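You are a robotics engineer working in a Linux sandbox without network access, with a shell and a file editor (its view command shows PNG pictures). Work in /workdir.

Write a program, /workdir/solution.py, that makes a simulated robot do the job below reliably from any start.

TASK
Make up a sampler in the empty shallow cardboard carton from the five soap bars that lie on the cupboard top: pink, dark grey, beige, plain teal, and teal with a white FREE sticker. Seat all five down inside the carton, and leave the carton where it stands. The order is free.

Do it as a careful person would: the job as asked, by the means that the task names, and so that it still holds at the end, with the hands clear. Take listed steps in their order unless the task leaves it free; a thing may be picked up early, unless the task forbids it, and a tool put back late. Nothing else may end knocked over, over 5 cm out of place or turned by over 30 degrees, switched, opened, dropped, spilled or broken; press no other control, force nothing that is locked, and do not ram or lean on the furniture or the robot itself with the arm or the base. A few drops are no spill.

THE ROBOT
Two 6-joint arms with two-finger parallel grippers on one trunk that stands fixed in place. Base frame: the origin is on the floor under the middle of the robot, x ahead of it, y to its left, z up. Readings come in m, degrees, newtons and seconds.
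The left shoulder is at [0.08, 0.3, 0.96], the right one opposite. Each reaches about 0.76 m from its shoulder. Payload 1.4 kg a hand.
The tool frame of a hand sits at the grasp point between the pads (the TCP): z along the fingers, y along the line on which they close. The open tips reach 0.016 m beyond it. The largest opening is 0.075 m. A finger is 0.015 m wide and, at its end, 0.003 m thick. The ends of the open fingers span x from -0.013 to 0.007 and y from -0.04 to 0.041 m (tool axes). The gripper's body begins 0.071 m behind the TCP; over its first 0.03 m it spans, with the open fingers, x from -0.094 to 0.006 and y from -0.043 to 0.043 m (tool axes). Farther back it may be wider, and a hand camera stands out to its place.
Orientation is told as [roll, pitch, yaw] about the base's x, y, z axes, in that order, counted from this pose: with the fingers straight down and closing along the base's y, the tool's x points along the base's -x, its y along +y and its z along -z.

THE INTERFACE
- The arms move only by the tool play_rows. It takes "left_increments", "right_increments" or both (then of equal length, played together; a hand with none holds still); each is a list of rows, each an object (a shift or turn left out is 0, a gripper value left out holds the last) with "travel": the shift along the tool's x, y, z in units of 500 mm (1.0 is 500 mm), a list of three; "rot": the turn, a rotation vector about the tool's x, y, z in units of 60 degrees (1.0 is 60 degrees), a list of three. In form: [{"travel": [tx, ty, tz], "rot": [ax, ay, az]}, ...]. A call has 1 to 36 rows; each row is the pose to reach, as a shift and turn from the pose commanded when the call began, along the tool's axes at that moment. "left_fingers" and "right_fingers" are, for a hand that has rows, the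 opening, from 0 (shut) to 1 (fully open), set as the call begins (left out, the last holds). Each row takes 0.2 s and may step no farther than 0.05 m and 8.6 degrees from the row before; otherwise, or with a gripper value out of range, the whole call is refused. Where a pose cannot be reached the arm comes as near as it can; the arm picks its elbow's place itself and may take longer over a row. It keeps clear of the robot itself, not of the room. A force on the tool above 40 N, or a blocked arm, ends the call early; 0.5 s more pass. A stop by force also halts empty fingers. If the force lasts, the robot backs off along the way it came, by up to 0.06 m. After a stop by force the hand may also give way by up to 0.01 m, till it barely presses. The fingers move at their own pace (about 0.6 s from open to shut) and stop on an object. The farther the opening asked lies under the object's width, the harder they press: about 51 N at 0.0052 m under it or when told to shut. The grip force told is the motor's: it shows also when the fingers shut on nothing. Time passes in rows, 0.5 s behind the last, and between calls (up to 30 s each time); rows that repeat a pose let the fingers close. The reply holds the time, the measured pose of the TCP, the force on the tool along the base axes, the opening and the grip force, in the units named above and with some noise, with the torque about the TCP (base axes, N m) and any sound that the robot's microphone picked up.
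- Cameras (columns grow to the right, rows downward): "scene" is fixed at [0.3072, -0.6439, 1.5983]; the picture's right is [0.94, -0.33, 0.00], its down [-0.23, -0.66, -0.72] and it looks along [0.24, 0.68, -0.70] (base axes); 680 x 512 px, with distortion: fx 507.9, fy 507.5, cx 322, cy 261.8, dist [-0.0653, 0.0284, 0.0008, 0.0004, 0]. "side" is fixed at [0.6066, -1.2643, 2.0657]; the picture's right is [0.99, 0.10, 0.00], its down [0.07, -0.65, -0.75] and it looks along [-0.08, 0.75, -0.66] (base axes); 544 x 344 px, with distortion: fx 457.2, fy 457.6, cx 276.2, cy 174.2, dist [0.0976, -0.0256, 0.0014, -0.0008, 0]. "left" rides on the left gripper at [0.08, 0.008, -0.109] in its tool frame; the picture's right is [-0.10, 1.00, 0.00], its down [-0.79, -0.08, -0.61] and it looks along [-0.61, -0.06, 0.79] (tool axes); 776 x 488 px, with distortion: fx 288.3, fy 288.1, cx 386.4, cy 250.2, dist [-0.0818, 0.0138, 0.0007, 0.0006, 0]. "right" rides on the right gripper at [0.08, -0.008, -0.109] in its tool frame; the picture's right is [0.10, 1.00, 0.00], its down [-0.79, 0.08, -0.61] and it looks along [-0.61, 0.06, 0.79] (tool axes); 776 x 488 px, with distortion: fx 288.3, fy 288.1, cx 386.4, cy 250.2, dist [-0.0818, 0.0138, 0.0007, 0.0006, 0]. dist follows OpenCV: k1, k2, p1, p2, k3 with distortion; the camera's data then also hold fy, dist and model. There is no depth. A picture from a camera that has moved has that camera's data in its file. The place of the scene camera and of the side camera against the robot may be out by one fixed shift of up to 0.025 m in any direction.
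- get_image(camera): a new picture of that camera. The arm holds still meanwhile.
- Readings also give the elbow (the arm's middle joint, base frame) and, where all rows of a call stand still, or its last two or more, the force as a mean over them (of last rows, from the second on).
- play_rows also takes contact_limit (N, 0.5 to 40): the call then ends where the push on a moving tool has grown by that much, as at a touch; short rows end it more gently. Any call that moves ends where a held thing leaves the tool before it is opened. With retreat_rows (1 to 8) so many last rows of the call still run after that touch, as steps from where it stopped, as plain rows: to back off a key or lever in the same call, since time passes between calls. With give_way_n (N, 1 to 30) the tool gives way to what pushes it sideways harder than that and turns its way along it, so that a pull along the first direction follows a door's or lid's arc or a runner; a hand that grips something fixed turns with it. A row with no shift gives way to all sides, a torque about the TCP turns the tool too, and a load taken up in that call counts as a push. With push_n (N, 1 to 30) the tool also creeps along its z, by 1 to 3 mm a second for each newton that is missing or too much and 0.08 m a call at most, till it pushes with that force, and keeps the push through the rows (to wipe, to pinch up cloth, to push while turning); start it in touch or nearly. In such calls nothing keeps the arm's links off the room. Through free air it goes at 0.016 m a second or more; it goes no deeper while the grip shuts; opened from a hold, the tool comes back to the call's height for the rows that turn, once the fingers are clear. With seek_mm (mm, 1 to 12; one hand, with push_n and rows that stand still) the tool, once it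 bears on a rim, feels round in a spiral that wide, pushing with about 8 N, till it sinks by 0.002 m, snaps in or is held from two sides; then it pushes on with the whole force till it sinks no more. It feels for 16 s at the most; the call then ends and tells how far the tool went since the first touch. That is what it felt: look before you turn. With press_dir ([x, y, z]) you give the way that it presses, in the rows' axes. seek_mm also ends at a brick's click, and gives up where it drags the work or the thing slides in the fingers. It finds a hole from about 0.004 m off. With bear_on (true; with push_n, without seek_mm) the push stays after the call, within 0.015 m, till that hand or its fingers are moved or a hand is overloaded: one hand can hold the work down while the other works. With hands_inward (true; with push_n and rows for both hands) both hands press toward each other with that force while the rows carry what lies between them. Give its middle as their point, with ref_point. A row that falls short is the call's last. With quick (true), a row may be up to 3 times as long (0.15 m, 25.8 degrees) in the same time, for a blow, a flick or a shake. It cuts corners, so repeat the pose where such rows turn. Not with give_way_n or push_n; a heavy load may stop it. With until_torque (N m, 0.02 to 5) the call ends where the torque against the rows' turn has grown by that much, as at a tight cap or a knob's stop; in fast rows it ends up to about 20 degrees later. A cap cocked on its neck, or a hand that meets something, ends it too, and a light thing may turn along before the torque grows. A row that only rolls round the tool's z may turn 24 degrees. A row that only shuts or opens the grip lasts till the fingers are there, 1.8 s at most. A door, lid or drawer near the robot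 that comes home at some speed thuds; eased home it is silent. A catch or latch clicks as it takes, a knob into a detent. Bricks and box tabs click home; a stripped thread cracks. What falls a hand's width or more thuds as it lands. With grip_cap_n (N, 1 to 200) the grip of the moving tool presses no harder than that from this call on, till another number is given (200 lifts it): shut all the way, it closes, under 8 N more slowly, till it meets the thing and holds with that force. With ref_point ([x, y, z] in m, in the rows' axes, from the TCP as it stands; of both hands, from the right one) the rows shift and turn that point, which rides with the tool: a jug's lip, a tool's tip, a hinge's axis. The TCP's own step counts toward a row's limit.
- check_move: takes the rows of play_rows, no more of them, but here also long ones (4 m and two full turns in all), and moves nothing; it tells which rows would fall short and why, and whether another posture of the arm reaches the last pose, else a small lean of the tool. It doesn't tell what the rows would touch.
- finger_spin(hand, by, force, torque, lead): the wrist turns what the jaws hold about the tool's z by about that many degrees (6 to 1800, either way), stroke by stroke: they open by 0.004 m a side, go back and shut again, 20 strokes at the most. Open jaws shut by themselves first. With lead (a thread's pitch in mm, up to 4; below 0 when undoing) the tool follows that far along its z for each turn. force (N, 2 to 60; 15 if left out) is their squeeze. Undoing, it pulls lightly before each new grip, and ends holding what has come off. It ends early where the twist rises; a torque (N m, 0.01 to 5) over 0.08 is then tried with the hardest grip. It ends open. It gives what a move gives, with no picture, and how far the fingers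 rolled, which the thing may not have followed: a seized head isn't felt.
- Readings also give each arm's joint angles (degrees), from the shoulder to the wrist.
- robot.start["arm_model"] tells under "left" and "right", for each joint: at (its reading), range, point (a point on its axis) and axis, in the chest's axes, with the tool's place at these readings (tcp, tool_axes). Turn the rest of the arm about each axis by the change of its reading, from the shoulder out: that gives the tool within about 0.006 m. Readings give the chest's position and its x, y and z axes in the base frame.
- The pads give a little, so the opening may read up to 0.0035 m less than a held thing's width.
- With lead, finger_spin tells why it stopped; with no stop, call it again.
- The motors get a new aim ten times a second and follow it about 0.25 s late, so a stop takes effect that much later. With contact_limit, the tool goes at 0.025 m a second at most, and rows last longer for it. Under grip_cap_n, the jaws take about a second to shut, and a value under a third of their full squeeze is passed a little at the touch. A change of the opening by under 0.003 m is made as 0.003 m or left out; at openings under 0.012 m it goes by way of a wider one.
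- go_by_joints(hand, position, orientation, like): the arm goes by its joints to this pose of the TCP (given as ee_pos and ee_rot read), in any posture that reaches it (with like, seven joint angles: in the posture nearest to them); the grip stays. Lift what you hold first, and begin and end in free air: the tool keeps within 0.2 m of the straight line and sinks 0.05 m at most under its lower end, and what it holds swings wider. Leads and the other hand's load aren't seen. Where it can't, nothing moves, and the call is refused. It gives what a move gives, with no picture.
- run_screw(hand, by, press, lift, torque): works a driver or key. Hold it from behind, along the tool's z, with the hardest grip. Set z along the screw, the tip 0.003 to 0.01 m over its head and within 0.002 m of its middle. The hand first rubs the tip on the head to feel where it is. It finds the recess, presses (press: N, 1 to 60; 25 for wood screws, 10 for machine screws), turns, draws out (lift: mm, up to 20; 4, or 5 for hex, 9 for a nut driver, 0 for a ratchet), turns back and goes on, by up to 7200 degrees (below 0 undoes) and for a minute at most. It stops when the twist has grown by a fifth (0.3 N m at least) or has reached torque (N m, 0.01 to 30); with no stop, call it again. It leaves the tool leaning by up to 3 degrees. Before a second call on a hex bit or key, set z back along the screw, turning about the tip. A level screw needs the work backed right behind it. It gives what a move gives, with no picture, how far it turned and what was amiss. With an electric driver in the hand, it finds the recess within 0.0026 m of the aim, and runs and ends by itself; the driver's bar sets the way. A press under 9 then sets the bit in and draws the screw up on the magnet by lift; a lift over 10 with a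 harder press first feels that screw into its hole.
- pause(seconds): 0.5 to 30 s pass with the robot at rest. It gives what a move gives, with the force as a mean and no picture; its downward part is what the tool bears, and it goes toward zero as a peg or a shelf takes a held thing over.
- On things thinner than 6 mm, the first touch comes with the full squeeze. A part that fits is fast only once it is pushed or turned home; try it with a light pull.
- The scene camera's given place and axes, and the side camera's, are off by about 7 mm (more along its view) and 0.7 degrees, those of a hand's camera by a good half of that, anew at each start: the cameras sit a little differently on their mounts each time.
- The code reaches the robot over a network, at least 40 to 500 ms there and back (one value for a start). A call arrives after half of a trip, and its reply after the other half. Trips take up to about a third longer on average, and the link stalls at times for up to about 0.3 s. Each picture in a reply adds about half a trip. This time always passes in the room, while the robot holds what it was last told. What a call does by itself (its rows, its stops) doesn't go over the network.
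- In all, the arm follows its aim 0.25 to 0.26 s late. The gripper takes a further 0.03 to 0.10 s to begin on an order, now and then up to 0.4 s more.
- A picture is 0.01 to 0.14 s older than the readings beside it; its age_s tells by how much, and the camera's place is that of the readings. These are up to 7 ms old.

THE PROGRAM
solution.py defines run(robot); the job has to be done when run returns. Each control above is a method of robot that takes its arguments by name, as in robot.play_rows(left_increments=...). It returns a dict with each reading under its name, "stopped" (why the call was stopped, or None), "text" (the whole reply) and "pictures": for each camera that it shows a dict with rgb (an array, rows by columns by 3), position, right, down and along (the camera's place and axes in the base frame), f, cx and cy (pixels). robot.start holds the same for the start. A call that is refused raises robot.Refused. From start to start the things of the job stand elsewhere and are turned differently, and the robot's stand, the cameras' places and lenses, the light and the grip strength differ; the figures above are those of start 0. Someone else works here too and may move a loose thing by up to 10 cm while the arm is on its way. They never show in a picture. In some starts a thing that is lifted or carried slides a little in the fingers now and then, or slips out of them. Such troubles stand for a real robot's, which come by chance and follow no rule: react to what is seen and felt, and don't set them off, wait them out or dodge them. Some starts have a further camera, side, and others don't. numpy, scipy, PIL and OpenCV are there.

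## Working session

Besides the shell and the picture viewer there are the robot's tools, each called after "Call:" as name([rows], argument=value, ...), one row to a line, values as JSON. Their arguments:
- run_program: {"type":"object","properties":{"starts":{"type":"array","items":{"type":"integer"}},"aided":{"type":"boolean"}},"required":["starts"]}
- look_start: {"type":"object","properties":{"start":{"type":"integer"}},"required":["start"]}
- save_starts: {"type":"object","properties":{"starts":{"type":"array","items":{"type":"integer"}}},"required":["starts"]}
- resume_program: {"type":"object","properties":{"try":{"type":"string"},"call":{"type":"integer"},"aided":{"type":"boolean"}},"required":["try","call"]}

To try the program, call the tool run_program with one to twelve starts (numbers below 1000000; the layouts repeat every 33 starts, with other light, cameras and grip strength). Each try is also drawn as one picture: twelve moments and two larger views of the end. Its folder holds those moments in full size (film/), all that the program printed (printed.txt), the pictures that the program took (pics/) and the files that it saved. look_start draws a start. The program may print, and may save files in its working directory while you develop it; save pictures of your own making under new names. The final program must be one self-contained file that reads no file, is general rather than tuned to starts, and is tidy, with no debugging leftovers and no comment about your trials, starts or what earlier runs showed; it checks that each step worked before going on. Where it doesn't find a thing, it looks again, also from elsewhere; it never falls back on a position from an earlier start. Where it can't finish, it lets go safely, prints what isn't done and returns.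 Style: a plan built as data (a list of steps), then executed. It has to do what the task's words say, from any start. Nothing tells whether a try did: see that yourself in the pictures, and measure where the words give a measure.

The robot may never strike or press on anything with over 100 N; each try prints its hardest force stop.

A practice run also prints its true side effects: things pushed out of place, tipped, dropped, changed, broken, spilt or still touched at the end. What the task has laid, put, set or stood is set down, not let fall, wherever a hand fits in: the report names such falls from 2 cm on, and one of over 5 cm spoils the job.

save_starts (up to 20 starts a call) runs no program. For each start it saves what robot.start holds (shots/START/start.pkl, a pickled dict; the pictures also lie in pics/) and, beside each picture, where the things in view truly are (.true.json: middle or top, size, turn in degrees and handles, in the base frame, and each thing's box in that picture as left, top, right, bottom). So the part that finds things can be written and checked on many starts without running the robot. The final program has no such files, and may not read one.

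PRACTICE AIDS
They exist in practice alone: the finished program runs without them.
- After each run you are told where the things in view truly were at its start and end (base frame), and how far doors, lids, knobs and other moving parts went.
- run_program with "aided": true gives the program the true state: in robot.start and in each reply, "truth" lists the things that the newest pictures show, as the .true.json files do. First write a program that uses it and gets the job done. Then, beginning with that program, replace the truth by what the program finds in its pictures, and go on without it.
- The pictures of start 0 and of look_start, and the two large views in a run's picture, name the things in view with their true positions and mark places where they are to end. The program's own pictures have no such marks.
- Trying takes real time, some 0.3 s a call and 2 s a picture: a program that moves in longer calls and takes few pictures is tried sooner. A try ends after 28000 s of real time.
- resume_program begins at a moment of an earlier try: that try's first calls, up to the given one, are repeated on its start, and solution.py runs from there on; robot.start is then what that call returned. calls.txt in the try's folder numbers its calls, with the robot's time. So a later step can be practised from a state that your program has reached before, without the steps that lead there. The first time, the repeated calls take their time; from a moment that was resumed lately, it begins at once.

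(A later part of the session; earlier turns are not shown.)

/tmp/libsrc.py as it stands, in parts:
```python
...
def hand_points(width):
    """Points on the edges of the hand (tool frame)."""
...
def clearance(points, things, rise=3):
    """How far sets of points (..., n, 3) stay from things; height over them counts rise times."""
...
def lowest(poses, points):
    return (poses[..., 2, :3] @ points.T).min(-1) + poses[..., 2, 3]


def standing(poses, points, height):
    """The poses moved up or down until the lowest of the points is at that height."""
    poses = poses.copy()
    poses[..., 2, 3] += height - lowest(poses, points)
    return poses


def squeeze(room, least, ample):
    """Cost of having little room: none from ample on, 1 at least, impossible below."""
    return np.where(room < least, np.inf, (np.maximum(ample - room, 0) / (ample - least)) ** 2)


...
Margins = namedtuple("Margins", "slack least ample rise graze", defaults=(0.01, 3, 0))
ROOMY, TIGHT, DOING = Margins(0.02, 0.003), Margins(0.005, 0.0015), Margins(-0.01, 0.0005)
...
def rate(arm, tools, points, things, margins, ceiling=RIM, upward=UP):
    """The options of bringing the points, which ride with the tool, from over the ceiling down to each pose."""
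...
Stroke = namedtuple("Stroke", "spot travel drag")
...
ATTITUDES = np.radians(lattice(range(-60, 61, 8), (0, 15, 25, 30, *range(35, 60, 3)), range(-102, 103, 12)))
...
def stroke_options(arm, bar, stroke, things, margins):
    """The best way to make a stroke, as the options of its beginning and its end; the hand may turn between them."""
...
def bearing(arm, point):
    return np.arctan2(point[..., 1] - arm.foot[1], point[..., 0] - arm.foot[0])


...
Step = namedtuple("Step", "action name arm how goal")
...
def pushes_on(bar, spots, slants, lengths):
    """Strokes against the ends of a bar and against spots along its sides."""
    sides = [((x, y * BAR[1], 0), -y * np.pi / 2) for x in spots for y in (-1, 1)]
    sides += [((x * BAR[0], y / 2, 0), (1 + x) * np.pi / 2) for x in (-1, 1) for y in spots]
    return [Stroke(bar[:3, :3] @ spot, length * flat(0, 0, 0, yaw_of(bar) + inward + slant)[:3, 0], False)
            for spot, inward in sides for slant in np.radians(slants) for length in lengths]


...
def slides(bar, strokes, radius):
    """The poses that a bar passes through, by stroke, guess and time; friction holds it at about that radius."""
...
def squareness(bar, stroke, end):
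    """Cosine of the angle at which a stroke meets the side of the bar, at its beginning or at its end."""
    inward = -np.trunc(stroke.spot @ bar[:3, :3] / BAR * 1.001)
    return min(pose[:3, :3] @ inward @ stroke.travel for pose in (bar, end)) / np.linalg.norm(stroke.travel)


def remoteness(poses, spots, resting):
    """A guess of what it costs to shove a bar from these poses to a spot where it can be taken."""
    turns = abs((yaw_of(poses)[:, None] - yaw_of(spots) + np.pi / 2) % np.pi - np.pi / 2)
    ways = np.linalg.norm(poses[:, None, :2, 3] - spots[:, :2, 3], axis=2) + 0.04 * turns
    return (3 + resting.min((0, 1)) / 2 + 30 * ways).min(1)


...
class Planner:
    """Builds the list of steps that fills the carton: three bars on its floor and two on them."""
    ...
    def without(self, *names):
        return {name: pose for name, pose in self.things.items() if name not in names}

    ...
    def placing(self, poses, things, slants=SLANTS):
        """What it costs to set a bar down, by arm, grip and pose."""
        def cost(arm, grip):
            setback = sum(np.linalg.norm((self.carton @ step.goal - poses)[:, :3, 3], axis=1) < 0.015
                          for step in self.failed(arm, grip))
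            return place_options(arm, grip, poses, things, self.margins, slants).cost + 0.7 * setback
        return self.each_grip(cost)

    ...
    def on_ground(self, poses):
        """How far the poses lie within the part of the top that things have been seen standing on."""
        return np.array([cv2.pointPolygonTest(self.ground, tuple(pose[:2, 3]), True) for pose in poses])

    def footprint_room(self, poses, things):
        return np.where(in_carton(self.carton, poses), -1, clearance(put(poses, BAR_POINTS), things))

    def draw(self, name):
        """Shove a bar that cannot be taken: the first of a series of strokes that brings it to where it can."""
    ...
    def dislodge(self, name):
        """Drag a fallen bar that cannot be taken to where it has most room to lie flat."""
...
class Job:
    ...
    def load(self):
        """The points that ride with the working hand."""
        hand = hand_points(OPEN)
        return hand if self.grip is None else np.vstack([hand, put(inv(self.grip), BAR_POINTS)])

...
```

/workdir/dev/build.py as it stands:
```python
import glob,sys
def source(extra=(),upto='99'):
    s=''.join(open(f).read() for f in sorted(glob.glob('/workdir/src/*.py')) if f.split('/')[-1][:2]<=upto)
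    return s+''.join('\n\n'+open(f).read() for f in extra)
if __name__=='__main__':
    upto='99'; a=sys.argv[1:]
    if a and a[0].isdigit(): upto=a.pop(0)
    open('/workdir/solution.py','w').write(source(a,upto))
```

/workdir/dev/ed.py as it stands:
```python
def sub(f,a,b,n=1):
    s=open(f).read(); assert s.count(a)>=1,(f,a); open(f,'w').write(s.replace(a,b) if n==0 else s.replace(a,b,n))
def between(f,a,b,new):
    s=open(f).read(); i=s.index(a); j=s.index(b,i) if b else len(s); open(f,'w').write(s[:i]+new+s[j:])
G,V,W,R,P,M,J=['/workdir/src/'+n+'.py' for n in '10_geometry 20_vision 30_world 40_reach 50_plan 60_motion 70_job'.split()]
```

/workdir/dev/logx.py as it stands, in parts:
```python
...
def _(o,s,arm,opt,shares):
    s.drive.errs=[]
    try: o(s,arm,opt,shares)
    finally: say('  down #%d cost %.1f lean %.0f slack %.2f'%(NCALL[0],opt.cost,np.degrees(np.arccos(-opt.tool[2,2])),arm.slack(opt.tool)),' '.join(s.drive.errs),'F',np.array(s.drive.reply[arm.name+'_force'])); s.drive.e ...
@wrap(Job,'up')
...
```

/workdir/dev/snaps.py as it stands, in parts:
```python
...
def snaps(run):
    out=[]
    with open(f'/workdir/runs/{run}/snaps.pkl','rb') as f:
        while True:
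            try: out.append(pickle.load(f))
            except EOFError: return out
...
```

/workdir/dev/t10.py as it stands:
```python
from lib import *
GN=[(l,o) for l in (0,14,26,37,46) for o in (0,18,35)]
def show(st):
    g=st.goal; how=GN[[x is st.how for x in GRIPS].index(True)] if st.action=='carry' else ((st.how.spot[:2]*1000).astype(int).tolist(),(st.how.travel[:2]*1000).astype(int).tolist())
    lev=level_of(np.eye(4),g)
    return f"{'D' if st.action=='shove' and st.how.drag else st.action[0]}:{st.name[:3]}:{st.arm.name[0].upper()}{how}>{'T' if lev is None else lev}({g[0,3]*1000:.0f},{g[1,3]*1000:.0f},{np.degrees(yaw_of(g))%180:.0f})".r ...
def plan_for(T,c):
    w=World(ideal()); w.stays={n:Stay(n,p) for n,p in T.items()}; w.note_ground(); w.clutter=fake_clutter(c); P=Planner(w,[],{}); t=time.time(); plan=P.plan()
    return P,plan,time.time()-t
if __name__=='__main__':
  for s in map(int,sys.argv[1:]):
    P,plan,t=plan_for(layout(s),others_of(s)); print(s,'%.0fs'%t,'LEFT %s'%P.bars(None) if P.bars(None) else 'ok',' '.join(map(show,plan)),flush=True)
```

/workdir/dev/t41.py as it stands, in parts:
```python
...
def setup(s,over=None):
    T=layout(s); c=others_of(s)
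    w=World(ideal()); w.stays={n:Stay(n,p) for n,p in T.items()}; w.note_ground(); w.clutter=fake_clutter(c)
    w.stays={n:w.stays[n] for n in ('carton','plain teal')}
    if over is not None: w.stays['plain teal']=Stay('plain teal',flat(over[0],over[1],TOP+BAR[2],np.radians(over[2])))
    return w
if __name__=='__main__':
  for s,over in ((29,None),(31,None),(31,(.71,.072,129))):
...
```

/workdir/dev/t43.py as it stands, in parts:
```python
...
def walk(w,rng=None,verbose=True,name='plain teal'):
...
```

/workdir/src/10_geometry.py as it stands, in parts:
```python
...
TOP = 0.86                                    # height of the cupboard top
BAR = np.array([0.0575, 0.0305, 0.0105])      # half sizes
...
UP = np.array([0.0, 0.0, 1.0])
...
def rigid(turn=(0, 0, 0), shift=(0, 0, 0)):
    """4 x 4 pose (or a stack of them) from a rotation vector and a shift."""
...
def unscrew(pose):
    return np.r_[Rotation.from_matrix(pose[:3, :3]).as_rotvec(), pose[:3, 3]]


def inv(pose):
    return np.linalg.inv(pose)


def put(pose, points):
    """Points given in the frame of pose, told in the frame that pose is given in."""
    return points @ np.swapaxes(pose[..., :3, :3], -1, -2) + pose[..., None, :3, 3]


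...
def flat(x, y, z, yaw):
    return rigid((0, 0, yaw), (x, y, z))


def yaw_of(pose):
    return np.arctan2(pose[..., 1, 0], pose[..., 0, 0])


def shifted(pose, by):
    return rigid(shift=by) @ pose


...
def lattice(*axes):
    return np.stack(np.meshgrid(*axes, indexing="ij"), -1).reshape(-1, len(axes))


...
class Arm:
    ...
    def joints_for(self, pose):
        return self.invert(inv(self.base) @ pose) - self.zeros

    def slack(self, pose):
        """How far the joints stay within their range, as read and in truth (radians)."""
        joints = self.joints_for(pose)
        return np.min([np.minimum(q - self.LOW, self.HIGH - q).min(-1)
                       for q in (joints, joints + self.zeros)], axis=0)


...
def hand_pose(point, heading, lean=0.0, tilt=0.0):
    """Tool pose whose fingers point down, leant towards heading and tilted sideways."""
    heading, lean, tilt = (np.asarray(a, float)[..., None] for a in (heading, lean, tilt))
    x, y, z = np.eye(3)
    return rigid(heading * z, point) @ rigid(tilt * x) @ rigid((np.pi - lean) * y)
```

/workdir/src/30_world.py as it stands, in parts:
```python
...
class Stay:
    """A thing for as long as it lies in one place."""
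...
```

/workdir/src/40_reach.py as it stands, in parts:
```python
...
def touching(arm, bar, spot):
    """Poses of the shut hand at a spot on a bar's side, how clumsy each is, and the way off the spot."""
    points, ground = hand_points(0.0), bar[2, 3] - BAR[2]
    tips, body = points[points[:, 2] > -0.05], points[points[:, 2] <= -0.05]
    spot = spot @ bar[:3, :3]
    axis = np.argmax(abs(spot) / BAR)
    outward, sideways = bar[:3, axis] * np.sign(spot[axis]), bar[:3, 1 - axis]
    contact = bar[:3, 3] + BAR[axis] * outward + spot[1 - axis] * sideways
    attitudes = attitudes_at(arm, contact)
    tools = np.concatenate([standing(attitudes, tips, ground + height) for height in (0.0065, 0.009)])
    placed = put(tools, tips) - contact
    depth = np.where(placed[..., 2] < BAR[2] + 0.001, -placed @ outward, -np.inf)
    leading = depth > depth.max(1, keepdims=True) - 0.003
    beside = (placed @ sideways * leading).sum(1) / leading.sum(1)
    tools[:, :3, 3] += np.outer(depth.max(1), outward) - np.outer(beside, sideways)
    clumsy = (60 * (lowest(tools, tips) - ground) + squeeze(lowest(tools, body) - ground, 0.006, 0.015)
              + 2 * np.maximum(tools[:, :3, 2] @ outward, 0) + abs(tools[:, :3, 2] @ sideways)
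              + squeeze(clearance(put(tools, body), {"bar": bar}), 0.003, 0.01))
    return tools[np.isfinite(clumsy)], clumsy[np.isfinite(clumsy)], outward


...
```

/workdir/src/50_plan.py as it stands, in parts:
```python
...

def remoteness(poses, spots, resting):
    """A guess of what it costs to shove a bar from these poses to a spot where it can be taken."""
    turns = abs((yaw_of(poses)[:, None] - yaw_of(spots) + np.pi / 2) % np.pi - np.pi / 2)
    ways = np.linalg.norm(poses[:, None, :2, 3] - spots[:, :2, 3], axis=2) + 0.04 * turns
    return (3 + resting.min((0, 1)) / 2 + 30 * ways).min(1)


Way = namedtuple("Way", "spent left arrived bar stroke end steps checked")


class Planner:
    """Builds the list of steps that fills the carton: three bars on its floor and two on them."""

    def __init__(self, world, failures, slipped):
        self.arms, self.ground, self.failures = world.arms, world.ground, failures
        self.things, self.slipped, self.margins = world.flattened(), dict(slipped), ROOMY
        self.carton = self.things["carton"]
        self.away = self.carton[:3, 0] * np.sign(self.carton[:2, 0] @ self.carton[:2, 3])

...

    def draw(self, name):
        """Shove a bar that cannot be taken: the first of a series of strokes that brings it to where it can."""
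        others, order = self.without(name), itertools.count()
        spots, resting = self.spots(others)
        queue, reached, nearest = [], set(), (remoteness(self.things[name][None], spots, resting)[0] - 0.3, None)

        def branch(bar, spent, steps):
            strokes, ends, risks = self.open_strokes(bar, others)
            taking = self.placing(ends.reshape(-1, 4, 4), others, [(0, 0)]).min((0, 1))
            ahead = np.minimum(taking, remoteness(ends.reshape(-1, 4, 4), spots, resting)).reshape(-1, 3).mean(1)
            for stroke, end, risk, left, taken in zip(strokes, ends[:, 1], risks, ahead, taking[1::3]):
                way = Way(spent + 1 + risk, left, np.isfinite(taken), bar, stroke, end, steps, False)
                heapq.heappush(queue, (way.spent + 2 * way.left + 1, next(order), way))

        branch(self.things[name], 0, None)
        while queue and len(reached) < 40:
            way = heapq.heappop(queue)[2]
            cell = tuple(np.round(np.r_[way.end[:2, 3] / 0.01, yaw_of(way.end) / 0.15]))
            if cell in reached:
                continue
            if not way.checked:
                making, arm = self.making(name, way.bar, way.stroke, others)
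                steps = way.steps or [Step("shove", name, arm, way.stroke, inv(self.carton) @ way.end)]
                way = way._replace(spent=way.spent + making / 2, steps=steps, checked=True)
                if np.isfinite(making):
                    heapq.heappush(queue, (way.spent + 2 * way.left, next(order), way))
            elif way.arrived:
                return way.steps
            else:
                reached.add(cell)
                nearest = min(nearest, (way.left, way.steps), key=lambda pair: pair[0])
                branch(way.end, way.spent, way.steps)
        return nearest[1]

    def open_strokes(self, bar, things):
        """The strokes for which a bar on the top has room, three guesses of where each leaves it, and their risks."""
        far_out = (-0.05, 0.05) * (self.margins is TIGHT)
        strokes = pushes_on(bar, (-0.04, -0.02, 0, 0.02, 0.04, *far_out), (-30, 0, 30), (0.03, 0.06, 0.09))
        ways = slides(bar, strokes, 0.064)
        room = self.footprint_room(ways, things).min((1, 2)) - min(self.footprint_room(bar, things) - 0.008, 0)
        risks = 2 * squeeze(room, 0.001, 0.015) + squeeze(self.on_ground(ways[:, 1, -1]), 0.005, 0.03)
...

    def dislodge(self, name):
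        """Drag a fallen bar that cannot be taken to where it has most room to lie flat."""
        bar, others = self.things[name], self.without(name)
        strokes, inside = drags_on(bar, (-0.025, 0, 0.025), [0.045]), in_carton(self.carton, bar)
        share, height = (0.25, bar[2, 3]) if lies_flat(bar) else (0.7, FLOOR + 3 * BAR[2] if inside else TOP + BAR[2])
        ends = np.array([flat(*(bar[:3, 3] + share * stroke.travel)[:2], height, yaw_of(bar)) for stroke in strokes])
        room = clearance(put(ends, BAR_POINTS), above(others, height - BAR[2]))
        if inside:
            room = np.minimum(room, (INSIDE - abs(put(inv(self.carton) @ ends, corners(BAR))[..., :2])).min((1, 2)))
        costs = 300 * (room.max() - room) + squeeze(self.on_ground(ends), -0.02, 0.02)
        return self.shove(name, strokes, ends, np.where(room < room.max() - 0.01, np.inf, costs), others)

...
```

```bash
cd /workdir/dev && cat > t44.py <<'E'
import pickle,glob,numpy as np
out=[]
for f in sorted(glob.glob('/workdir/runs/03[0-4]*/snaps.pkl')):
    h=open(f,'rb'); last=None
    try:
        while True:
            s=pickle.load(h)
            if s['kind']=='plan': last=s
    except EOFError: pass
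    out.append([{k:a[k] for k in('base','zeros','seat','mount','foot')} for a in last['arms']])
pickle.dump(out,open('cache/arms.pkl','wb')); np.set_printoptions(precision=1,suppress=True)
B=np.array([np.r_[(a[0]['base']@np.r_[.7,.1,.87,1]-np.r_[.7,.1,.87,1])[:3]*1000,np.degrees(a[0]['zeros'])] for a in out]); print(len(B),B.mean(0),B.std(0)); print(B[:12])
E
python3 t44.py; sed -n '/^class Clutter/,/^def /p' ../src/20_vision.py ../src/30_world.py; cat > t45.py <<'E'
from t41 import *
def explain(arm,bar,st,things,m):
    b,e=stroke_options(arm,bar,st,things,m); print('cost %.1f'%b.cost)
    if np.isinf(b.cost): return
    for o in (b,e):
        t=o.tool; pts=put(t,hand_points(0.0)); z=t[:3,2]; hd=np.arctan2(z[1],z[0]); lean=np.arccos(-z[2]); roll=unscrew(inv(hand_pose(t[:3,3],hd,lean))@t)[2]
        each=np.array([clearance(p[None],things,1) for p in pts]); k=each.argmin()
        print('  tcp',(t[:3,3]*1000).round(),'head %.0f lean %.0f roll %.0f'%tuple(np.degrees([hd-bearing(arm,t[:3,3]),lean,roll])),'slack %.3f'%arm.slack(t),'q',np.degrees(arm.joints_for(t)).round(),'room %.0f'%(each.min()*1000),'at',(hand_points(0.0)[k]*1000).round(),'over',((o.over-t)[:3,3]*1000).round(),'low body %.0f'%((pts[hand_points(0.0)[:,2]<-.05][:,2].min()-TOP)*1000))
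if __name__=='__main__':
  w=setup(29); P=Planner(w,[],{}); bar=P.things['plain teal']; others=P.without('plain teal')
  for x in (-.05,-.04,-.03,-.02,-.01,0,.02,.04,.05):
    st=Stroke(bar[:3,:3]@(x,-BAR[1],0),.06*flat(0,0,0,yaw_of(bar)+np.radians(75))[:3,0],False); print(x,end=' '); explain(w.arms[0],bar,st,others,TIGHT)
E
python3 t45.py
```

```text
41 [-0.3  2.4  8.6  0.   1.  -0.2  0.1  0.4  0.6] [4.3 4.1 4.7 0.2 0.3 0.5 1.8 1.8 2.9]
[[-0.7  1.1 14.4 -0.1  1.4 -0.1  0.3 -1.3 -1.9]
 [-2.9  0.3  6.1 -0.1  0.9 -0.4 -0.2  0.   1.9]
 [-3.9  1.9  3.5  0.   0.8 -0.6  0.   0.2  1.7]
 [-2.1  6.9  6.6  0.1  0.7 -0.2 -1.1  3.4  5.8]
 [-6.1  7.4 11.   0.2  1.   0.1 -1.2 -1.1 -3.3]
 [ 2.9  5.   8.2  0.2  0.7  0.5 -0.2  0.4 -0.6]
 [ 3.5  1.4  8.7  0.   1.3 -0.6  1.1  0.7 -2.3]
 [-5.4  3.   6.7  0.1  0.8 -0.6 -2.6  1.3  3.2]
 [-1.6 -0.  16.4 -0.2  1.5  0.1 -0.4 -0.9  1.3]
 [ 4.2  3.7 10.8  0.   0.6  0.8 -1.6  0.6 -0.2]
 [ 3.5  3.2 16.3  0.2  1.3  0.4 -1.7  3.1  0.4]
 [-5.  -1.5  6.7 -0.2  0.5  0.1 -1.8  0.1 -0.7]]
class Clutter:
    """Whatever else stands on the top: all within the wood's outline that has not the wood's tint."""

    def __init__(self, views, things, ground):
        def square(cells):
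            return np.ones((cells, cells), np.uint8)

        points = np.dstack([PLAN, np.full(PLAN_SHAPE, TOP)])
        solids = [(pose, half_of(name) + 0.008) for name, pose in things.items()]
        plans, valid = [], []
        for reader in map(Reader, views):
            plan, worth = reader.laid_out(reader.tint, rigid(shift=TOP * UP), steepness=0.25)
            plans.append(plan)
            valid.append(worth & reader.visible(points, solids))
        plans, valid = np.array(plans), np.array(valid)
        wood = np.median(plans[valid & self.filled((ground[..., ::-1] - PLAN_ORIGIN[::-1]) / CELL)], axis=0)
        votes = (valid * np.sign(np.linalg.norm(plans - wood, axis=3) - 0.14)).sum(0)
        bare = cv2.findNonZero(cv2.morphologyEx(np.uint8(votes < 0), cv2.MORPH_OPEN, square(15)))
        top = cv2.erode(np.uint8(self.filled(bare)), square(21)) > 0 if bare is not None else False
        sheen = (abs(put(inv(things["carton"]), points)[..., :2]) < CARTON[:2] + 0.04).all(2)
        taken = cv2.morphologyEx(np.uint8((votes > 0) & top & ~sheen), cv2.MORPH_OPEN, square(7))
        self.distances = (cv2.distanceTransform(1 - taken, cv2.DIST_L2, 5) - 1) * CELL

    @staticmethod
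    def filled(cells):
        return cv2.fillConvexPoly(np.zeros(PLAN_SHAPE, np.uint8), cv2.convexHull(np.int32(cells)), 1) > 0

    def distance(self, points):
        cells = np.clip(np.int32((points[..., :2] - PLAN_ORIGIN) / CELL + 0.5), 0, np.subtract(PLAN_SHAPE, 1))
        return self.distances[cells[..., 0], cells[..., 1]]


# ------------------------------------------------------------------------------------- world

WOBBLE = np.repeat([0.003, 0.0008], 3)        # what the arm model leaves unexplained in one view
SURE = 0.92                                   # quality from which one fit is believed by itself
DOUBT = np.repeat([0.2, 0.03], 3)             # how wrong the first guess of a pose may be
# Where to seek a thing that has not been seen since it was moved.
JOLTS = rigid(np.outer([0, 0.18, -0.18, 0, 0, 0.36, -0.36], UP), np.outer([0, 0, 0, 0.01, -0.01, 0, 0], (0, 1, 0)))

# Planes in which a fallen bar's label may lie, about the place where it fell, and the grid laid in them.
FALLS = [rigid(heading * UP) @ rigid((tilt, 0, 0)) @ rigid(shift=offset * UP)
         for tilt, sides, layers in zip(np.radians([0, 25, 50, 85]), (1, 8, 10, 12), (2, 3, 5, 5))
         for heading in np.arange(sides) * 2 * np.pi / sides
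         for offset in (np.arange(layers) - layers / 2 + 0.5) * 0.035]
FALL_GRID = lattice(*[np.arange(-50, 51) * CELL] * 2).reshape(101, 101, 2)


class Stay:
    """A thing for as long as it lies in one place."""

    def __init__(self, name, pose, sighted=False):
        self.name, self.pose, self.first, self.sighted = name, pose, pose, sighted


class Sighting:
    """A fit as a whitened measurement of a pose in the camera's frame."""

    def __init__(self, stay, seen, fit):
        values, vectors = np.linalg.eigh(fit.hessian)
        values = np.sqrt(np.maximum(values, 1e-6))
        self.stay, self.seen, self.unseen = stay, seen, inv(seen)
        self.root, self.rest = (vectors * values).T, vectors.T @ fit.gradient / values

    def misfit(self, pose):
        return self.root @ unscrew(self.unseen @ pose) + self.rest

    def surprise(self, view):
        """By how many standard deviations this differs from what was known before."""
        pose = inv(view.pose) @ self.stay.pose
        slack = self.root @ np.c_[adjoint(inv(pose)) * 1.5 * WOBBLE, np.diag(np.repeat([0.015, 0.001], 3))]
        misfit = self.misfit(pose)
        return np.sqrt(misfit @ np.linalg.solve(np.eye(6) + slack @ slack.T, misfit))


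class World:
    """What is known of the things and of the arms' errors, fitted to all views together."""

    def __init__(self, arms):
        self.arms, self.views, self.stays, self.grippers = arms, [], {}, {}
        self.ground, self.clutter = np.zeros((0, 1, 2), np.float32), {}
        self.faces = dict.fromkeys(NAMES, FRONT)    # which face of each bar is up
        self.astray = {}                            # bars that may have tumbled, and about where

    def poses(self):
        return {name: stay.pose for name, stay in self.stays.items()}

    def flattened(self):
        """The poses of all things, with those that lie nearly flat laid exactly so."""
        rests = {name: self.resting(stay)[0] for name, stay in self.stays.items()}
        return self.clutter | {name: rests[name] if pose[2, 2] > 0.995 and gap(pose, rests[name]) < 0.006 else pose
                               for name, pose in self.poses().items()}

    def note_ground(self):
        """Widen the part of the top that is known to bear things."""
        feet = [put(pose, corners(half_of(name)))[:, None, :2]
                for name, pose in self.poses().items() if name == "carton" or abs(pose[2, 3] - TOP - BAR[2]) < 0.004]
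        self.ground = cv2.convexHull(np.float32(np.concatenate([self.ground, *feet])))

    def solids(self, but=()):
        return [box for name, stay in self.stays.items() if name not in but for box in solids_of(name, stay.pose)]

    def resting(self, stay):
        """The nearest pose in which the thing would lie flat on something, and how surely it does."""
        x, y, z = stay.pose[:3, 3]
        levels, spread = [TOP + half_of(stay.name)[2]], 1.0
        if stay.name != "carton" and "carton" in self.stays and in_carton(self.stays["carton"].pose, stay.pose):
            levels, spread = FLOOR + BAR[2] * np.array([1, 3, 5]), 4.0
        if stay.name in self.astray and not lies_flat(stay.first):
            spread = 200.0
        level = min(levels, key=lambda height: abs(height - z))
        return flat(x, y, level, yaw_of(stay.pose)), np.array([0.006, 0.006, 1, 1, 1, 0.0004]) * spread

    def solve(self, tolerances=(4, 4, 4)):
        """Robust least squares over the arms' errors, each view's wobble and each thing's pose."""
        stays = list({id(s.stay): s.stay for view in self.views for s in view.sightings}.values())
        sizes = [(arm, 18) for arm in self.arms] + [(item, 6) for item in self.views + stays]
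        ends = np.cumsum([size for _, size in sizes])
        place = {item: np.arange(end - size, end) for (item, size), end in zip(sizes, ends)}
        for tolerance in tolerances:
            hessian, gradient = np.eye(ends[-1]), np.zeros(ends[-1])

            def add(index, change, misfit, scale=np.inf):
                weighted = change.T / (1 + misfit @ misfit / scale**2)
                hessian[np.ix_(index, index)] += weighted @ change
                gradient[index] += weighted @ misfit

            for arm in self.arms:
                pivot = rigid(shift=arm.foot)
                errors = np.r_[unscrew(inv(pivot) @ arm.base @ pivot), arm.zeros, unscrew(arm.seat)]
                add(place[arm], np.diag(1 / arm.SPREAD), errors / arm.SPREAD)
                if arm in self.grippers:
                    own, mount = self.grippers[arm], arm.mount @ arm.seat
                    add(place[arm][12:], -own.root @ adjoint(mount), own.misfit(inv(mount)))
            for view in self.views:
                arm = view.arm
                add(place[view], np.diag(1 / WOBBLE), unscrew(view.wobble) / WOBBLE)
                frames = [adjoint(arm.base @ frame) for frame in arm.frames(view.joints + arm.zeros)[:6]]
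                moves = np.column_stack([frames[0], *[f[:, :3] @ axis for f, axis in zip(frames, arm.AXES)],
                                         adjoint(view.pose), adjoint(view.pose)])
                for sighting in view.sightings:
                    pose = sighting.stay.pose
                    add(np.r_[place[arm], place[view], place[sighting.stay]],
                        sighting.root @ np.c_[-adjoint(inv(pose)) @ moves, np.eye(6)],
                        sighting.misfit(inv(view.pose) @ pose), tolerance)
            for stay in stays:
                rest, spread = self.resting(stay)
                add(place[stay], np.diag(1 / spread), unscrew(inv(rest) @ stay.pose) / spread, tolerance)
                add(place[stay], np.diag(1 / DOUBT), unscrew(inv(stay.first) @ stay.pose) / DOUBT)
            step = -np.linalg.solve(hessian, gradient)
            for arm in self.arms:
                base, zeros, seat = step[place[arm]].reshape(3, 6)
                pivot = rigid(shift=arm.foot)
                arm.base = arm.base @ pivot @ screw(base) @ inv(pivot)
                arm.zeros, arm.seat = arm.zeros + zeros, arm.seat @ screw(seat)
            for view in self.views:
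                view.wobble = view.wobble @ screw(step[place[view]])
                view.locate()
            for stay in stays:
                stay.pose = stay.pose @ screw(step[place[stay]])

    def read(self, reader, search, hiding=()):
        """Fits of the things in one view: where they are expected, and with search wherever else."""
        def hides(fit, pose):
            return fit.name != "carton" and (overlap(pose, fit.pose) or sight_gap(reader.view, pose, fit.pose) < 0.012)

        fits = []
        for name, stay in self.stays.items():
            fit = reader.fit_carton if name == "carton" else functools.partial(reader.fit_bar, self.faces[name])
            solids = [*self.solids([name]), *hiding]
            tries = (fit(stay.pose @ jolt, solids) for jolt in JOLTS[:1 if stay.sighted else None])
            fits += itertools.islice(filter(None, tries), 1)
        for _, seed in reader.label_seeds(FRONT, rigid(shift=(TOP + 0.022) * UP)) if search else ():
            if not any(fit.quality > SURE and hides(fit, seed) for fit in fits):
                fits += filter(None, [reader.fit_bar(FRONT, seed, self.solids(but=NAMES))])
        return [fit for fit in fits if fit.name == "carton"
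                or not any(other.quality > fit.quality and hides(other, fit.pose) for other in fits)]

    def packed(self):
        """The bars in the carton, in its frame."""
        carton = self.poses().get("carton")
        return {name: inv(carton) @ pose for name, pose in self.poses().items()
                if name != "carton" and carton is not None and in_carton(carton, pose)}

    def begin(self, name, fit):
        """A new stay of a thing, where a fit shows it."""
        self.stays[name], self.faces[name] = Stay(name, fit.pose, sighted=True), fit.face
        return self.stays[name]

    def observe(self, reader, search=False, hiding=()):
        """Take in one more view and tell what it shows; a thing that has moved begins a new stay."""
        view, carton, packed = reader.view, self.stays["carton"], self.packed()
        expected, strays = {}, {}
        for fit in self.read(reader, search, hiding):
            there = [name for name, stay in self.stays.items()
                     if alike(name, stay.pose, fit, 0.014 if stay.sighted or fit.name not in name else 0.07)]
            if there:
                expected[there[0]] = fit
            elif fit.name == "carton" or fit.quality > SURE and fit.name in NAMES:
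                if fit.name not in packed or in_carton(carton.pose, fit.pose):
                    strays[fit.name] = fit
        fits = {**strays, **expected}
        for name, fit in fits.items():
            sighting = Sighting(self.stays.get(name), inv(view.pose) @ fit.pose, fit)
            known = sighting.stay and sighting.stay.sighted
            if not known or sighting.surprise(view) > (5 if fit.quality > 0.85 else 8):
                sighting.stay = self.begin(name, fit)
            view.sightings.append(sighting)
        self.views.append(view)
        self.solve()
        if self.stays["carton"] is not carton:
            self.stays.update({name: Stay(name, self.stays["carton"].pose @ pose)
                               for name, pose in packed.items() if name not in fits})
        return set(fits)

    def seen_from(self, view):
        """The things as the view's arm has to take them just there, its unexplained error included."""
        error = view.arm.camera(view.joints) @ inv(view.pose)
        return {name: error @ pose for name, pose in self.flattened().items()}

    def regroup(self, seen, before):
        """Make things of pairs (view, fit): one of those that agree, named by most of them."""
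        def agree(view, fit, best):
            ranged_amiss = fit.name == best.name and sight_gap(view, fit.pose, best.pose) < 0.028
            return alike(best.name, best.pose, fit, 0.1 if ranged_amiss else 0.035)

        groups, self.stays = [], {}
        for view, fit in sorted(seen, key=lambda pair: -pair[1].quality):
            group = next((group for group in groups if agree(view, fit, group[0][1])), None)
            groups.append([(view, fit)]) if group is None else group.append((view, fit))
        for group in sorted(groups, key=lambda g: -sum(fit.quality**12 for _, fit in g)):
            best = group[0][1]
            votes = {name: sum((fit.name == name) + 0.1 * (fit.name.split()[-1] in name) for _, fit in group)
                     + 3 * (name in before and alike(name, before[name], best, 0.014))
                     for name in (*NAMES, "carton") if name not in self.stays}
            name = max(votes, key=votes.get, default=None)
            clash = any(overlap(best.pose, pose) and abs(best.pose[2, 3] - pose[2, 3]) < 0.014
                        for other, pose in self.poses().items() if "carton" not in (name, other))
            if votes.get(name) and not clash and (len(group) > 1 or best.quality > SURE and votes[name] >= 1):
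                self.begin(name, best)
                for view, fit in group:
                    view.sightings.append(Sighting(self.stays[name], inv(view.pose) @ fit.pose, fit))

    def lose(self, name, hand):
        """Note that a bar may have tumbled: from where it lay, or else from the hand at this pose."""
        self.astray[name] = np.r_[self.poses().get(name, hand)[:2, 3], TOP + 0.037]

    def hunt(self, views, name):
        """Seek a fallen bar, whichever face it shows and however it leans; gives the fit that most views bear out."""
        def possible(pose, view):
            taken = [s.stay.pose for s in view.sightings if s.stay.name != "carton"]
            return (TOP + 0.003 < pose[2, 3] < RIM + 0.03 and all(sight_gap(view, pose, bar) > 0.02 for bar in taken)
                    and all(gap(pose, other) > 0.017 for known, other in self.poses().items() if known != "carton"))

        def support(fit):
            others = filter(None, (reader.fit_bar(fit.face, fit.pose, solids) for reader in readers))
            return sum(other.quality**8 for other in others if not differ(other.pose, fit.pose, 0.012, 12))

        point, solids, fits = self.astray[name], self.solids(), []
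        readers = map(Reader, sorted(views, key=lambda view: np.linalg.norm(view.pose[:3, 3] - point)))
        readers = [reader for reader in readers if reader.visible(point[None, None], []).all()][:12]
        for reader, face in itertools.product(readers, (FRONT, BACK)):
            seeds = [seed for plane in FALLS for seed in reader.label_seeds(face, shifted(plane, point), FALL_GRID)]
            seeds = [pose for _, pose in sorted(seeds, key=lambda seed: -seed[0]) if possible(pose, reader.view)]
            fits += [fit for fit in (reader.fit_bar(face, seed, solids) for seed in seeds[:8])
                     if fit and fit.name in name and possible(fit.pose, reader.view)]
        ranked = [(support(fit), fit) for fit in sorted(fits, key=lambda fit: -fit.quality)[:30]]
        total, best = max(ranked, key=lambda pair: pair[0], default=(0, None))
        return best if total > 0.6 else None

    def survey(self, views):
        """Take in views of a still scene afresh, going over them again as the arms become better known."""
        before, packed = self.poses(), self.packed()
        self.views += [view for view in views if view not in self.views]
        for arm in self.arms:
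            fit = arm not in self.grippers and fit_gripper([view for view in views if view.arm is arm])
            if fit:
                self.grippers[arm] = Sighting(None, fit.pose, fit)
                arm.seat = inv(fit.pose @ arm.mount)
        for turn in range(3):
            for view in views:
                view.sightings = []
                view.locate()
            self.regroup([(view, fit) for view in views for fit in self.read(Reader(view), turn < 2)], before)
            self.solve((1000, 300, 100, 30, 10, 4, 4))
            if turn < 2 and "carton" not in self.stays:
                pose = find_carton(np.mean([Reader(view).carton_votes() for view in views], axis=0))
                if pose is not None:
                    self.stays["carton"] = Stay("carton", aligned(pose, before.get("carton", pose)))
            for name in self.astray:
                fit = turn == 1 and name not in self.stays and self.hunt(views, name)
                if fit:
                    before[name] = self.begin(name, fit).pose
        self.astray = {name: point for name, point in self.astray.items()
                       if name not in self.stays or not lies_flat(self.stays[name].first)}
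        if "carton" in self.stays:
            for name, pose in packed.items():
                self.stays.setdefault(name, Stay(name, self.stays["carton"].pose @ pose))
            self.note_ground()
            self.clutter = {Clutter(views, self.poses(), self.ground): rigid(shift=(TOP + CARTON[2]) * UP)}


def alike(name, pose, fit, within):
-0.05 cost inf
-0.04 cost inf
-0.03 cost 7.0
  tcp [703.  80. 884.] head -11 lean 53 roll -42 slack 0.061 q [-14.  69.  35.  25.  13. -32.] room 7 at [   8.   26. -102.] over [-15.   5.  65.] low body 12
  tcp [679. 141. 884.] head -8 lean 44 roll -66 slack 0.363 q [ -9.  58.  52.  27.   9. -56.] room 8 at [  73.   24. -104.] over [ 0.  0. 65.] low body 44
-0.02 cost inf
-0.01 cost 7.2
  tcp [730.  84. 881.] head -4 lean 56 roll -54 slack 0.019 q [-14.  72.  32.  20.   6. -50.] room 8 at [  23.   18. -123.] over [-15.   5.  68.] low body 12
  tcp [706. 132. 880.] head -15 lean 47 roll -90 slack 0.176 q [ -7.  67.  41.  27.  16. -74.] room 17 at [  7.  24. -67.] over [-8.  2. 68.] low body 34
0 cost inf
0.02 cost inf
0.04 cost inf
0.05 cost inf
```

```bash
cd /workdir/dev && cat > t46.py <<'E'
from t41 import *
import lib
def touch(arm,bar,spot,heights,att):
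    points, ground = hand_points(0.0), bar[2, 3] - BAR[2]
    tips, body = points[points[:, 2] > -0.05], points[points[:, 2] <= -0.05]
    axis = np.argmax(abs(spot) / BAR)
    outward, sideways = bar[:3, axis] * np.sign(spot[axis]), bar[:3, 1 - axis]
    contact = bar[:3, 3] + BAR[axis] * outward + spot[1 - axis] * sideways
    heading, lean, roll = att.T
    poses = hand_pose(contact, heading + bearing(arm, contact), lean) @ rigid(np.outer(roll, UP)); attitudes=poses[arm.slack(poses)>-.3]; A=att[arm.slack(poses)>-.3]
    tools = np.concatenate([standing(attitudes, tips, ground + height) for height in heights]); A=np.tile(A,(len(heights),1))
    placed = put(tools, tips) - contact
    depth = np.where(placed[..., 2] < BAR[2] + 0.001, -placed @ outward, -np.inf)
    leading = depth > depth.max(1, keepdims=True) - 0.003
    beside = (placed @ sideways * leading).sum(1) / leading.sum(1)
    tools[:, :3, 3] += np.outer(depth.max(1), outward) - np.outer(beside, sideways)
    tools=shifted(tools,.006*outward)
    ok=(arm.slack(tools)>.005); tools,A=tools[ok],A[ok]
    ok=(lowest(tools,body)-ground>.006)&(clearance(put(tools, body), {"bar": bar})>.003); return tools[ok],A[ok]
FINE=np.radians(lattice(range(-60,61,3),np.arange(35,72,1.5),range(-132,133,5)))
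for s,spots in ((29,[(x,-BAR[1],0) for x in (-.04,-.03,-.02,0,.02,.04,.05)]),(31,[(x,BAR[1],0) for x in (.04,.02,0)]+[(x,-BAR[1],0) for x in (0,-.02,-.04)]+[(-BAR[0],-.02,0)])):
  w=setup(s); P=Planner(w,[],{}); bar=P.things['plain teal']; others=P.without('plain teal'); arm=w.arms[0]
  for sp in spots:
    out=[]
    for att,hs in ((ATTITUDES,(.0065,.009)),(ATTITUDES,(.0125,)),(FINE,(.009,)),(FINE,(.0125,))):
        t,A=touch(arm,bar,np.array(sp),hs,att)
        if not len(t): out.append('-'); continue
        r=clearance(put(t,hand_points(0.0)),others,1); k=r.argmax(); o=rate(arm,t,hand_points(0.0),others,Margins(.005,.005,.022,1)).cost
        out.append('%3.0f %s c%.1f'%(r[k]*1000,np.degrees(A[k]).round().astype(int),o.min()))
    print(s,sp[:2],' | '.join(out),flush=True)
E
time python3 t46.py
```

```text
29 (-0.04, np.float64(-0.0305))   7 [-12  50 -42] c2.4 |   7 [-12  50 -42] cinf |   7 [-15  52 -47] c1.5 |   7 [-12  50 -42] c1.9
29 (-0.03, np.float64(-0.0305))   7 [-12  53 -42] c1.9 |   9 [ -4  50 -30] c1.5 |   9 [  3  50 -12] c1.6 |   9 [-12  53 -47] c1.2
29 (-0.02, np.float64(-0.0305))   4 [-12  59 -54] cinf |   9 [ -4  53 -30] c1.4 |   6 [-15  58 -62] c1.8 |  10 [ -9  53 -42] c1.2
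29 (0, np.float64(-0.0305))   4 [ 12  53 -42] cinf |  10 [ -4  56 -42] c1.3 |   7 [-12  56 -62] c1.7 |  10 [ -6  56 -52] c1.2
29 (0.02, np.float64(-0.0305))   4 [ 12  56 -90] cinf |   9 [-20  59  54] c1.6 |   7 [  3  56 -47] c2.1 |   9 [ -6  58 -57] c1.3
29 (0.04, np.float64(-0.0305)) - |   2 [ 12  56 -78] cinf |  -0 [  9  58 -67] cinf |   5 [  9  58 -87] cinf
29 (0.05, np.float64(-0.0305)) - | - | - |  -1 [ 15  60 -57] cinf
31 (0.04, np.float64(0.0305))  16 [-28  50 -18] c0.3 |  17 [-28  47  -6] c0.2 |  17 [-33  50 -12] c0.2 |  18 [-36  52 -12] c0.1
31 (0.02, np.float64(0.0305))   6 [-28  50   6] c1.8 |   7 [-28  53 -30] c1.6 |   9 [-30  52  -2] c1.2 |  11 [-30  52  -7] c1.1
31 (0, np.float64(0.0305))   1 [ 20  38 -90] cinf |   1 [-12  47  30] cinf |   1 [ 18  42 -97] cinf |   1 [-36  66 -67] cinf
31 (0, np.float64(-0.0305))  -1 [-20  59  78] cinf |  16 [   4   56 -102] c0.3 |   2 [-12  59  73] cinf |  25 [  -3   53 -107] c0.3
31 (-0.02, np.float64(-0.0305)) - | - | - |   2 [-24  64  63] cinf
31 (-0.04, np.float64(-0.0305)) - | - | - | -
31 (np.float64(-0.0575), -0.02) - | - | - | -
real	0m18.664s
user	0m21.956s
sys	0m4.156s
```

```bash
cd /workdir/dev && cat > e7.py <<'E'
from ed import *
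between(P,'    def draw(self, name):','    def dislodge(self, name):','''    def draw(self, name):
        """The first of a series of strokes, sought best first, that brings a bar to where it can be taken."""
        def enter(series):
            heapq.heappush(queue, (series.spent + 2 * series.left + (not series.arm), next(order), series))

        def branch(bar, spent, first):
            strokes, ends, risks = self.open_strokes(bar, others)
            taking = self.placing(ends.reshape(-1, 4, 4), others, [(0, 0)]).min((0, 1)).reshape(-1, 3)
            lefts = np.minimum(taking, remoteness(ends, spots, resting)).mean(1)
            for stroke, end, risk, left, arrived in zip(strokes, ends[:, 1], risks, lefts, taking[:, 1] < np.inf):
                enter(Series(spent + 1 + risk, left, arrived, first, bar, stroke, end))

        others, queue, order, reached = self.without(name), [], itertools.count(), {}
        spots, resting = self.spots(others)
        branch(self.things[name], 0, None)
        while queue and len(reached) < (40 if self.margins is TIGHT else 8):
            series = heapq.heappop(queue)[2]
            cell = tuple(np.round(np.r_[series.end[:2, 3] / 0.01, yaw_of(series.end) / 0.15]))
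            if series.arm and series.arrived:
                return [series.first]
            if series.arm and cell not in reached:
                reached[cell] = series
                branch(series.end, series.spent, series.first)
            elif cell not in reached:
                making, arm = self.making(name, series.bar, series.stroke, others)
                first = series.first or Step("shove", name, arm, series.stroke, inv(self.carton) @ series.end)
                if making < np.inf:
                    enter(series._replace(spent=series.spent + making / 2, first=first, arm=arm))
        nearest = min(reached.values(), key=lambda series: series.left, default=None)
        if nearest and self.margins is TIGHT and nearest.left < remoteness(self.things[name], spots, resting) - 0.3:
            return [nearest.first]
        return None

    def open_strokes(self, bar, things):
        """The strokes for which a bar on the top has room, three guesses of where each leaves it, and their risks."""
        far_out = (-0.05, 0.05) * (self.margins is TIGHT)
        strokes = pushes_on(bar, (-0.04, -0.02, 0, 0.02, 0.04, *far_out), (-30, 0, 30), (0.03, 0.06, 0.09))
        ways = slides(bar, strokes, 0.064)
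        ends = ways[:, 1, -1]
        room = self.footprint_room(ways, things).min((1, 2)) - min(self.footprint_room(bar, things) - 0.008, 0)
        ground = np.maximum(self.on_ground(ends), self.on_ground(shifted(ends, (-0.04, 0, 0))))    # the top is deeper
        risks = 2 * squeeze(room, 0.001, 0.015) + squeeze(ground, 0.005, 0.03)
        risks += [2 * max(0.9 - squareness(bar, stroke, end), 0) for stroke, end in zip(strokes, ends)]
        some = np.flatnonzero(np.isfinite(risks))
        return [strokes[at] for at in some], ways[some, :, -1], risks[some]

''')
between(P,'def remoteness(poses, spots','class Planner:','''def remoteness(poses, spots, resting):
    """A guess of what it costs to shove a bar from these poses to a spot where it can be taken."""
    turns = abs((yaw_of(poses)[..., None] - yaw_of(spots) + np.pi / 2) % np.pi - np.pi / 2)
    ways = np.linalg.norm(poses[..., None, :2, 3] - spots[:, :2, 3], axis=-1) + 0.04 * turns
    return (3 + resting.min((0, 1)) / 2 + 30 * ways).min(-1)


# A series of strokes: its cost so far and hereafter, whether the bar can then be taken, and its first step;
# then its last stroke, with the bar before and after, and the arm for that stroke once one has been found.
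Series = namedtuple("Series", "spent left arrived first bar stroke end arm", defaults=(None,))


''')
sub(R,'for height in (0.0065, 0.009)])','for height in (0.0065, 0.009, 0.012)])')
E
python3 e7.py; cat > t47.py <<'E'
from t43 import *
ARMS=pickle.load(open('cache/arms.pkl','rb'))
def real(w,k):
    for a,v in zip(w.arms,ARMS[k%len(ARMS)]): vars(a).update({n:v[n] for n in('base','zeros','foot')})
if __name__=='__main__':
  a=sys.argv[1:]; 
  for k in range(int(a[0]),int(a[1])):
    for s in map(int,a[2:]):
        rng=np.random.default_rng(1000*s+k); w=setup(s); real(w,k); b=w.stays['plain teal'].pose
        w.stays['plain teal']=Stay('plain teal',flat(*(b[:3,3]+np.r_[rng.normal(0,.002,2),0]),yaw_of(b)+rng.normal(0,.02)))
        ok,n,t,log=walk(w,rng,False); print(s,k,'ok  ' if ok else 'FAIL',n,'%.0fs'%t,*log,flush=True)
E
export OMP_NUM_THREADS=1 OPENBLAS_NUM_THREADS=1; (timeout 570 python3 t47.py 0 12 29 > /tmp/o29.txt 2>&1 &  timeout 570 python3 t47.py 0 12 31 > /tmp/o31.txt 2>&1; wait); cat /tmp/o29.txt /tmp/o31.txt
```

```text
29 0 ok   2 16s (712,128|15) 6.6>(726,182|13) r40 2.9>(724,206|5) r40 pick 0.4
29 1 ok   2 25s (714,127|17) !6.2>(704,157|16) r16 4.7>(688,213|16) r27 pick 0.4
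29 2 ok   1 22s (713,126|15) !7.0>(695,211|8) r31 pick 0.1
29 3 ok   1 20s (714,129|18) !6.7>(704,182|7) r20 pick 2.4
29 4 ok   1 16s (718,126|17) !7.4>(699,202|7) r24 pick 0.7
29 5 ok   2 10s (716,131|16) 5.4>(713,157|8) r26 3.7>(657,222|9) r42 pick 0.0
29 6 ok   1 21s (715,127|19) !6.4>(704,178|6) r20 pick 0.8
29 7 ok   1 20s (711,128|17) !7.5>(687,211|17) r24 pick 0.4
29 8 ok   1 18s (716,129|15) !6.5>(713,179|174) r24 pick 0.6
29 9 ok   1 3s (712,127|16) 7.7>(738,212|9) r50 pick 0.6
29 10 ok   2 4s (712,128|17) 7.9>(736,209|18) r50 2.2>(693,241|18) r50 pick 0.0
29 11 ok   2 9s (710,131|18) 6.3>(705,155|12) r17 4.9>(695,211|9) r31 pick 0.1
31 0 ok   2 7s (725,80|113) 1.6>(736,95|103) r50 2.3>(683,118|137) r17 pick 0.4
31 1 ok   2 7s (725,80|113) 1.6>(737,95|102) r50 2.5>(685,120|142) r17 pick 0.4
31 2 ok   2 5s (726,80|115) 1.7>(733,94|103) r50 2.4>(683,116|143) r12 pick 0.8
31 3 ok   2 6s (724,81|113) 1.5>(739,96|107) r50 2.3>(687,115|145) r15 pick 1.2
31 4 ok   2 18s (727,81|113) !1.1>(733,92|100) r50 !2.5>(688,122|139) r20 pick 0.4
31 5 ok   2 5s (720,79|112) 1.6>(734,91|101) r50 2.3>(690,115|141) r17 pick 0.5
31 6 ok   2 8s (724,81|112) 1.4>(738,95|105) r50 2.2>(686,117|143) r13 pick 0.6
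31 7 ok   2 6s (724,82|112) 1.5>(732,93|105) r48 2.3>(676,110|139) r8 pick 1.1
31 8 ok   2 14s (725,74|112) !1.3>(730,88|98) r49 2.5>(685,110|139) r12 pick 1.2
31 9 ok   2 4s (722,77|113) 1.6>(735,92|98) r50 2.4>(702,122|155) r22 pick 0.8
31 10 ok   2 7s (725,77|110) 1.5>(734,89|95) r50 2.6>(684,115|129) r17 pick 0.4
31 11 ok   2 4s (726,77|112) 1.8>(733,92|96) r50 6.3>(679,123|127) r17 pick 0.7
```

```bash
cd /workdir/dev && export OMP_NUM_THREADS=1 OPENBLAS_NUM_THREADS=1; (timeout 570 python3 t47.py 0 3 8 18 24 22 5 15 11 25 2 4 > /tmp/o29.txt 2>&1 &  timeout 570 python3 t47.py 0 2 13 14 0 3 9 19 20 23 27 30 > /tmp/o31.txt 2>&1; wait); sort -n /tmp/o29.txt /tmp/o31.txt
```

```text
0 0 ok   1 0s (726,278|93) 2.1>(658,267|116) r50 pick 1.1
0 1 ok   1 1s (727,280|92) 2.2>(673,265|130) r50 pick 0.4
2 0 ok   2 3s (675,142|59) 1.9>(608,190|46) r49 1.2>(579,225|31) r50 pick 0.0
2 1 ok   1 1s (672,138|61) 2.0>(597,146|33) r23 pick 0.5
2 2 ok   1 1s (672,137|59) 2.0>(591,143|44) r21 pick 0.1
3 0 ok   1 1s (661,195|101) 1.6>(627,180|126) r50 pick 0.0
3 1 ok   1 1s (661,192|103) 1.6>(635,178|141) r50 pick 0.0
4 0 ok   1 1s (709,126|92) 2.2>(629,113|108) r27 pick 0.4
4 1 ok   1 0s (711,126|93) 2.3>(637,112|117) r30 pick 0.2
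4 2 ok   1 0s (708,127|93) 2.3>(635,115|110) r31 pick 0.5
5 0 ok   1 1s (689,292|86) 1.8>(623,290|113) r15 pick 0.4
5 1 ok   1 1s (692,296|86) 1.8>(632,290|119) r16 pick 0.2
5 2 ok   1 1s (685,296|87) 1.8>(633,285|129) r13 pick 0.0
8 0 ok   1 9s (652,71|125) 3.4>(647,97|125) r21 pick 0.4
8 1 ok   1 9s (656,68|122) 3.4>(644,91|116) r20 pick 0.4
8 2 ok   1 8s (657,69|124) 3.5>(645,93|121) r20 pick 0.5
9 0 ok   1 1s (686,240|113) 1.6>(652,221|133) r50 pick 0.0
9 1 ok   1 1s (689,238|112) 1.7>(619,198|138) r37 pick 0.0
11 0 ok   1 1s (740,232|26) 1.7>(726,276|15) r50 pick 0.4
11 1 ok   1 1s (741,229|25) 1.7>(737,262|174) r50 pick 0.4
11 2 ok   1 1s (741,230|23) 1.7>(735,271|4) r50 pick 0.4
13 0 ok   1 1s (726,207|100) 2.2>(647,185|112) r50 pick 0.6
13 1 ok   1 1s (726,202|102) 2.2>(647,182|115) r49 pick 0.4
14 0 ok   1 1s (664,163|84) 1.7>(605,200|113) r13 pick 0.0
14 1 ok   1 1s (670,162|85) 1.7>(610,199|116) r20 pick 0.0
15 0 ok   1 1s (673,219|41) 1.6>(616,284|40) r50 pick 0.0
15 1 ok   1 1s (673,220|40) 1.6>(621,287|29) r50 pick 0.0
15 2 ok   1 1s (673,222|39) 1.6>(625,292|31) r50 pick 0.0
18 0 ok   0 0s (673,110|131) pick 1.2
18 1 ok   0 0s (676,112|134) pick 0.8
18 2 ok   0 0s (674,110|133) pick 1.4
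19 0 ok   1 1s (686,186|50) 1.7>(655,220|32) r50 pick 0.0
19 1 ok   1 1s (684,183|51) 1.7>(647,218|43) r50 pick 0.2
20 0 ok   1 2s (651,202|105) 1.4>(616,182|129) r35 pick 0.0
20 1 ok   1 2s (650,204|104) 1.4>(608,183|122) r24 pick 0.0
22 0 ok   1 0s (790,231|20) 2.6>(745,262|162) r50 pick 1.1
22 1 ok   1 0s (793,231|22) 2.9>(743,262|172) r50 pick 0.4
22 2 ok   1 0s (788,231|21) 2.7>(738,262|167) r50 pick 0.4
23 0 ok   1 1s (669,207|105) 1.5>(631,190|129) r40 pick 0.0
23 1 ok   1 1s (668,208|104) 1.6>(633,193|130) r43 pick 0.0
24 0 ok   3 9s (731,118|46) 1.5>(714,100|80) r45 2.8>(684,126|98) r27 1.8>(656,144|133) r22 pick 0.0
24 1 ok   3 12s (731,117|48) 1.4>(696,97|68) r17 3.3>(669,143|103) r19 1.6>(639,156|135) r16 pick 0.0
24 2 ok   3 15s (733,117|47) 1.5>(696,92|66) r16 4.4>(680,144|117) r30 1.4>(665,129|122) r17 pick 0.5
25 0 ok   1 1s (694,176|44) 1.9>(649,236|20) r50 pick 0.0
25 1 ok   1 1s (695,177|42) 1.9>(644,242|31) r50 pick 0.0
25 2 ok   1 1s (692,176|43) 1.9>(645,237|21) r50 pick 0.0
27 0 ok   1 1s (673,236|91) 1.7>(592,226|103) r50 pick 0.0
27 1 ok   1 1s (675,236|92) 1.7>(602,229|113) r50 pick 0.0
30 0 ok   1 1s (702,288|117) 1.7>(670,263|138) r50 pick 0.0
30 1 ok   1 1s (707,285|115) 1.8>(642,244|139) r24 pick 0.2
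```

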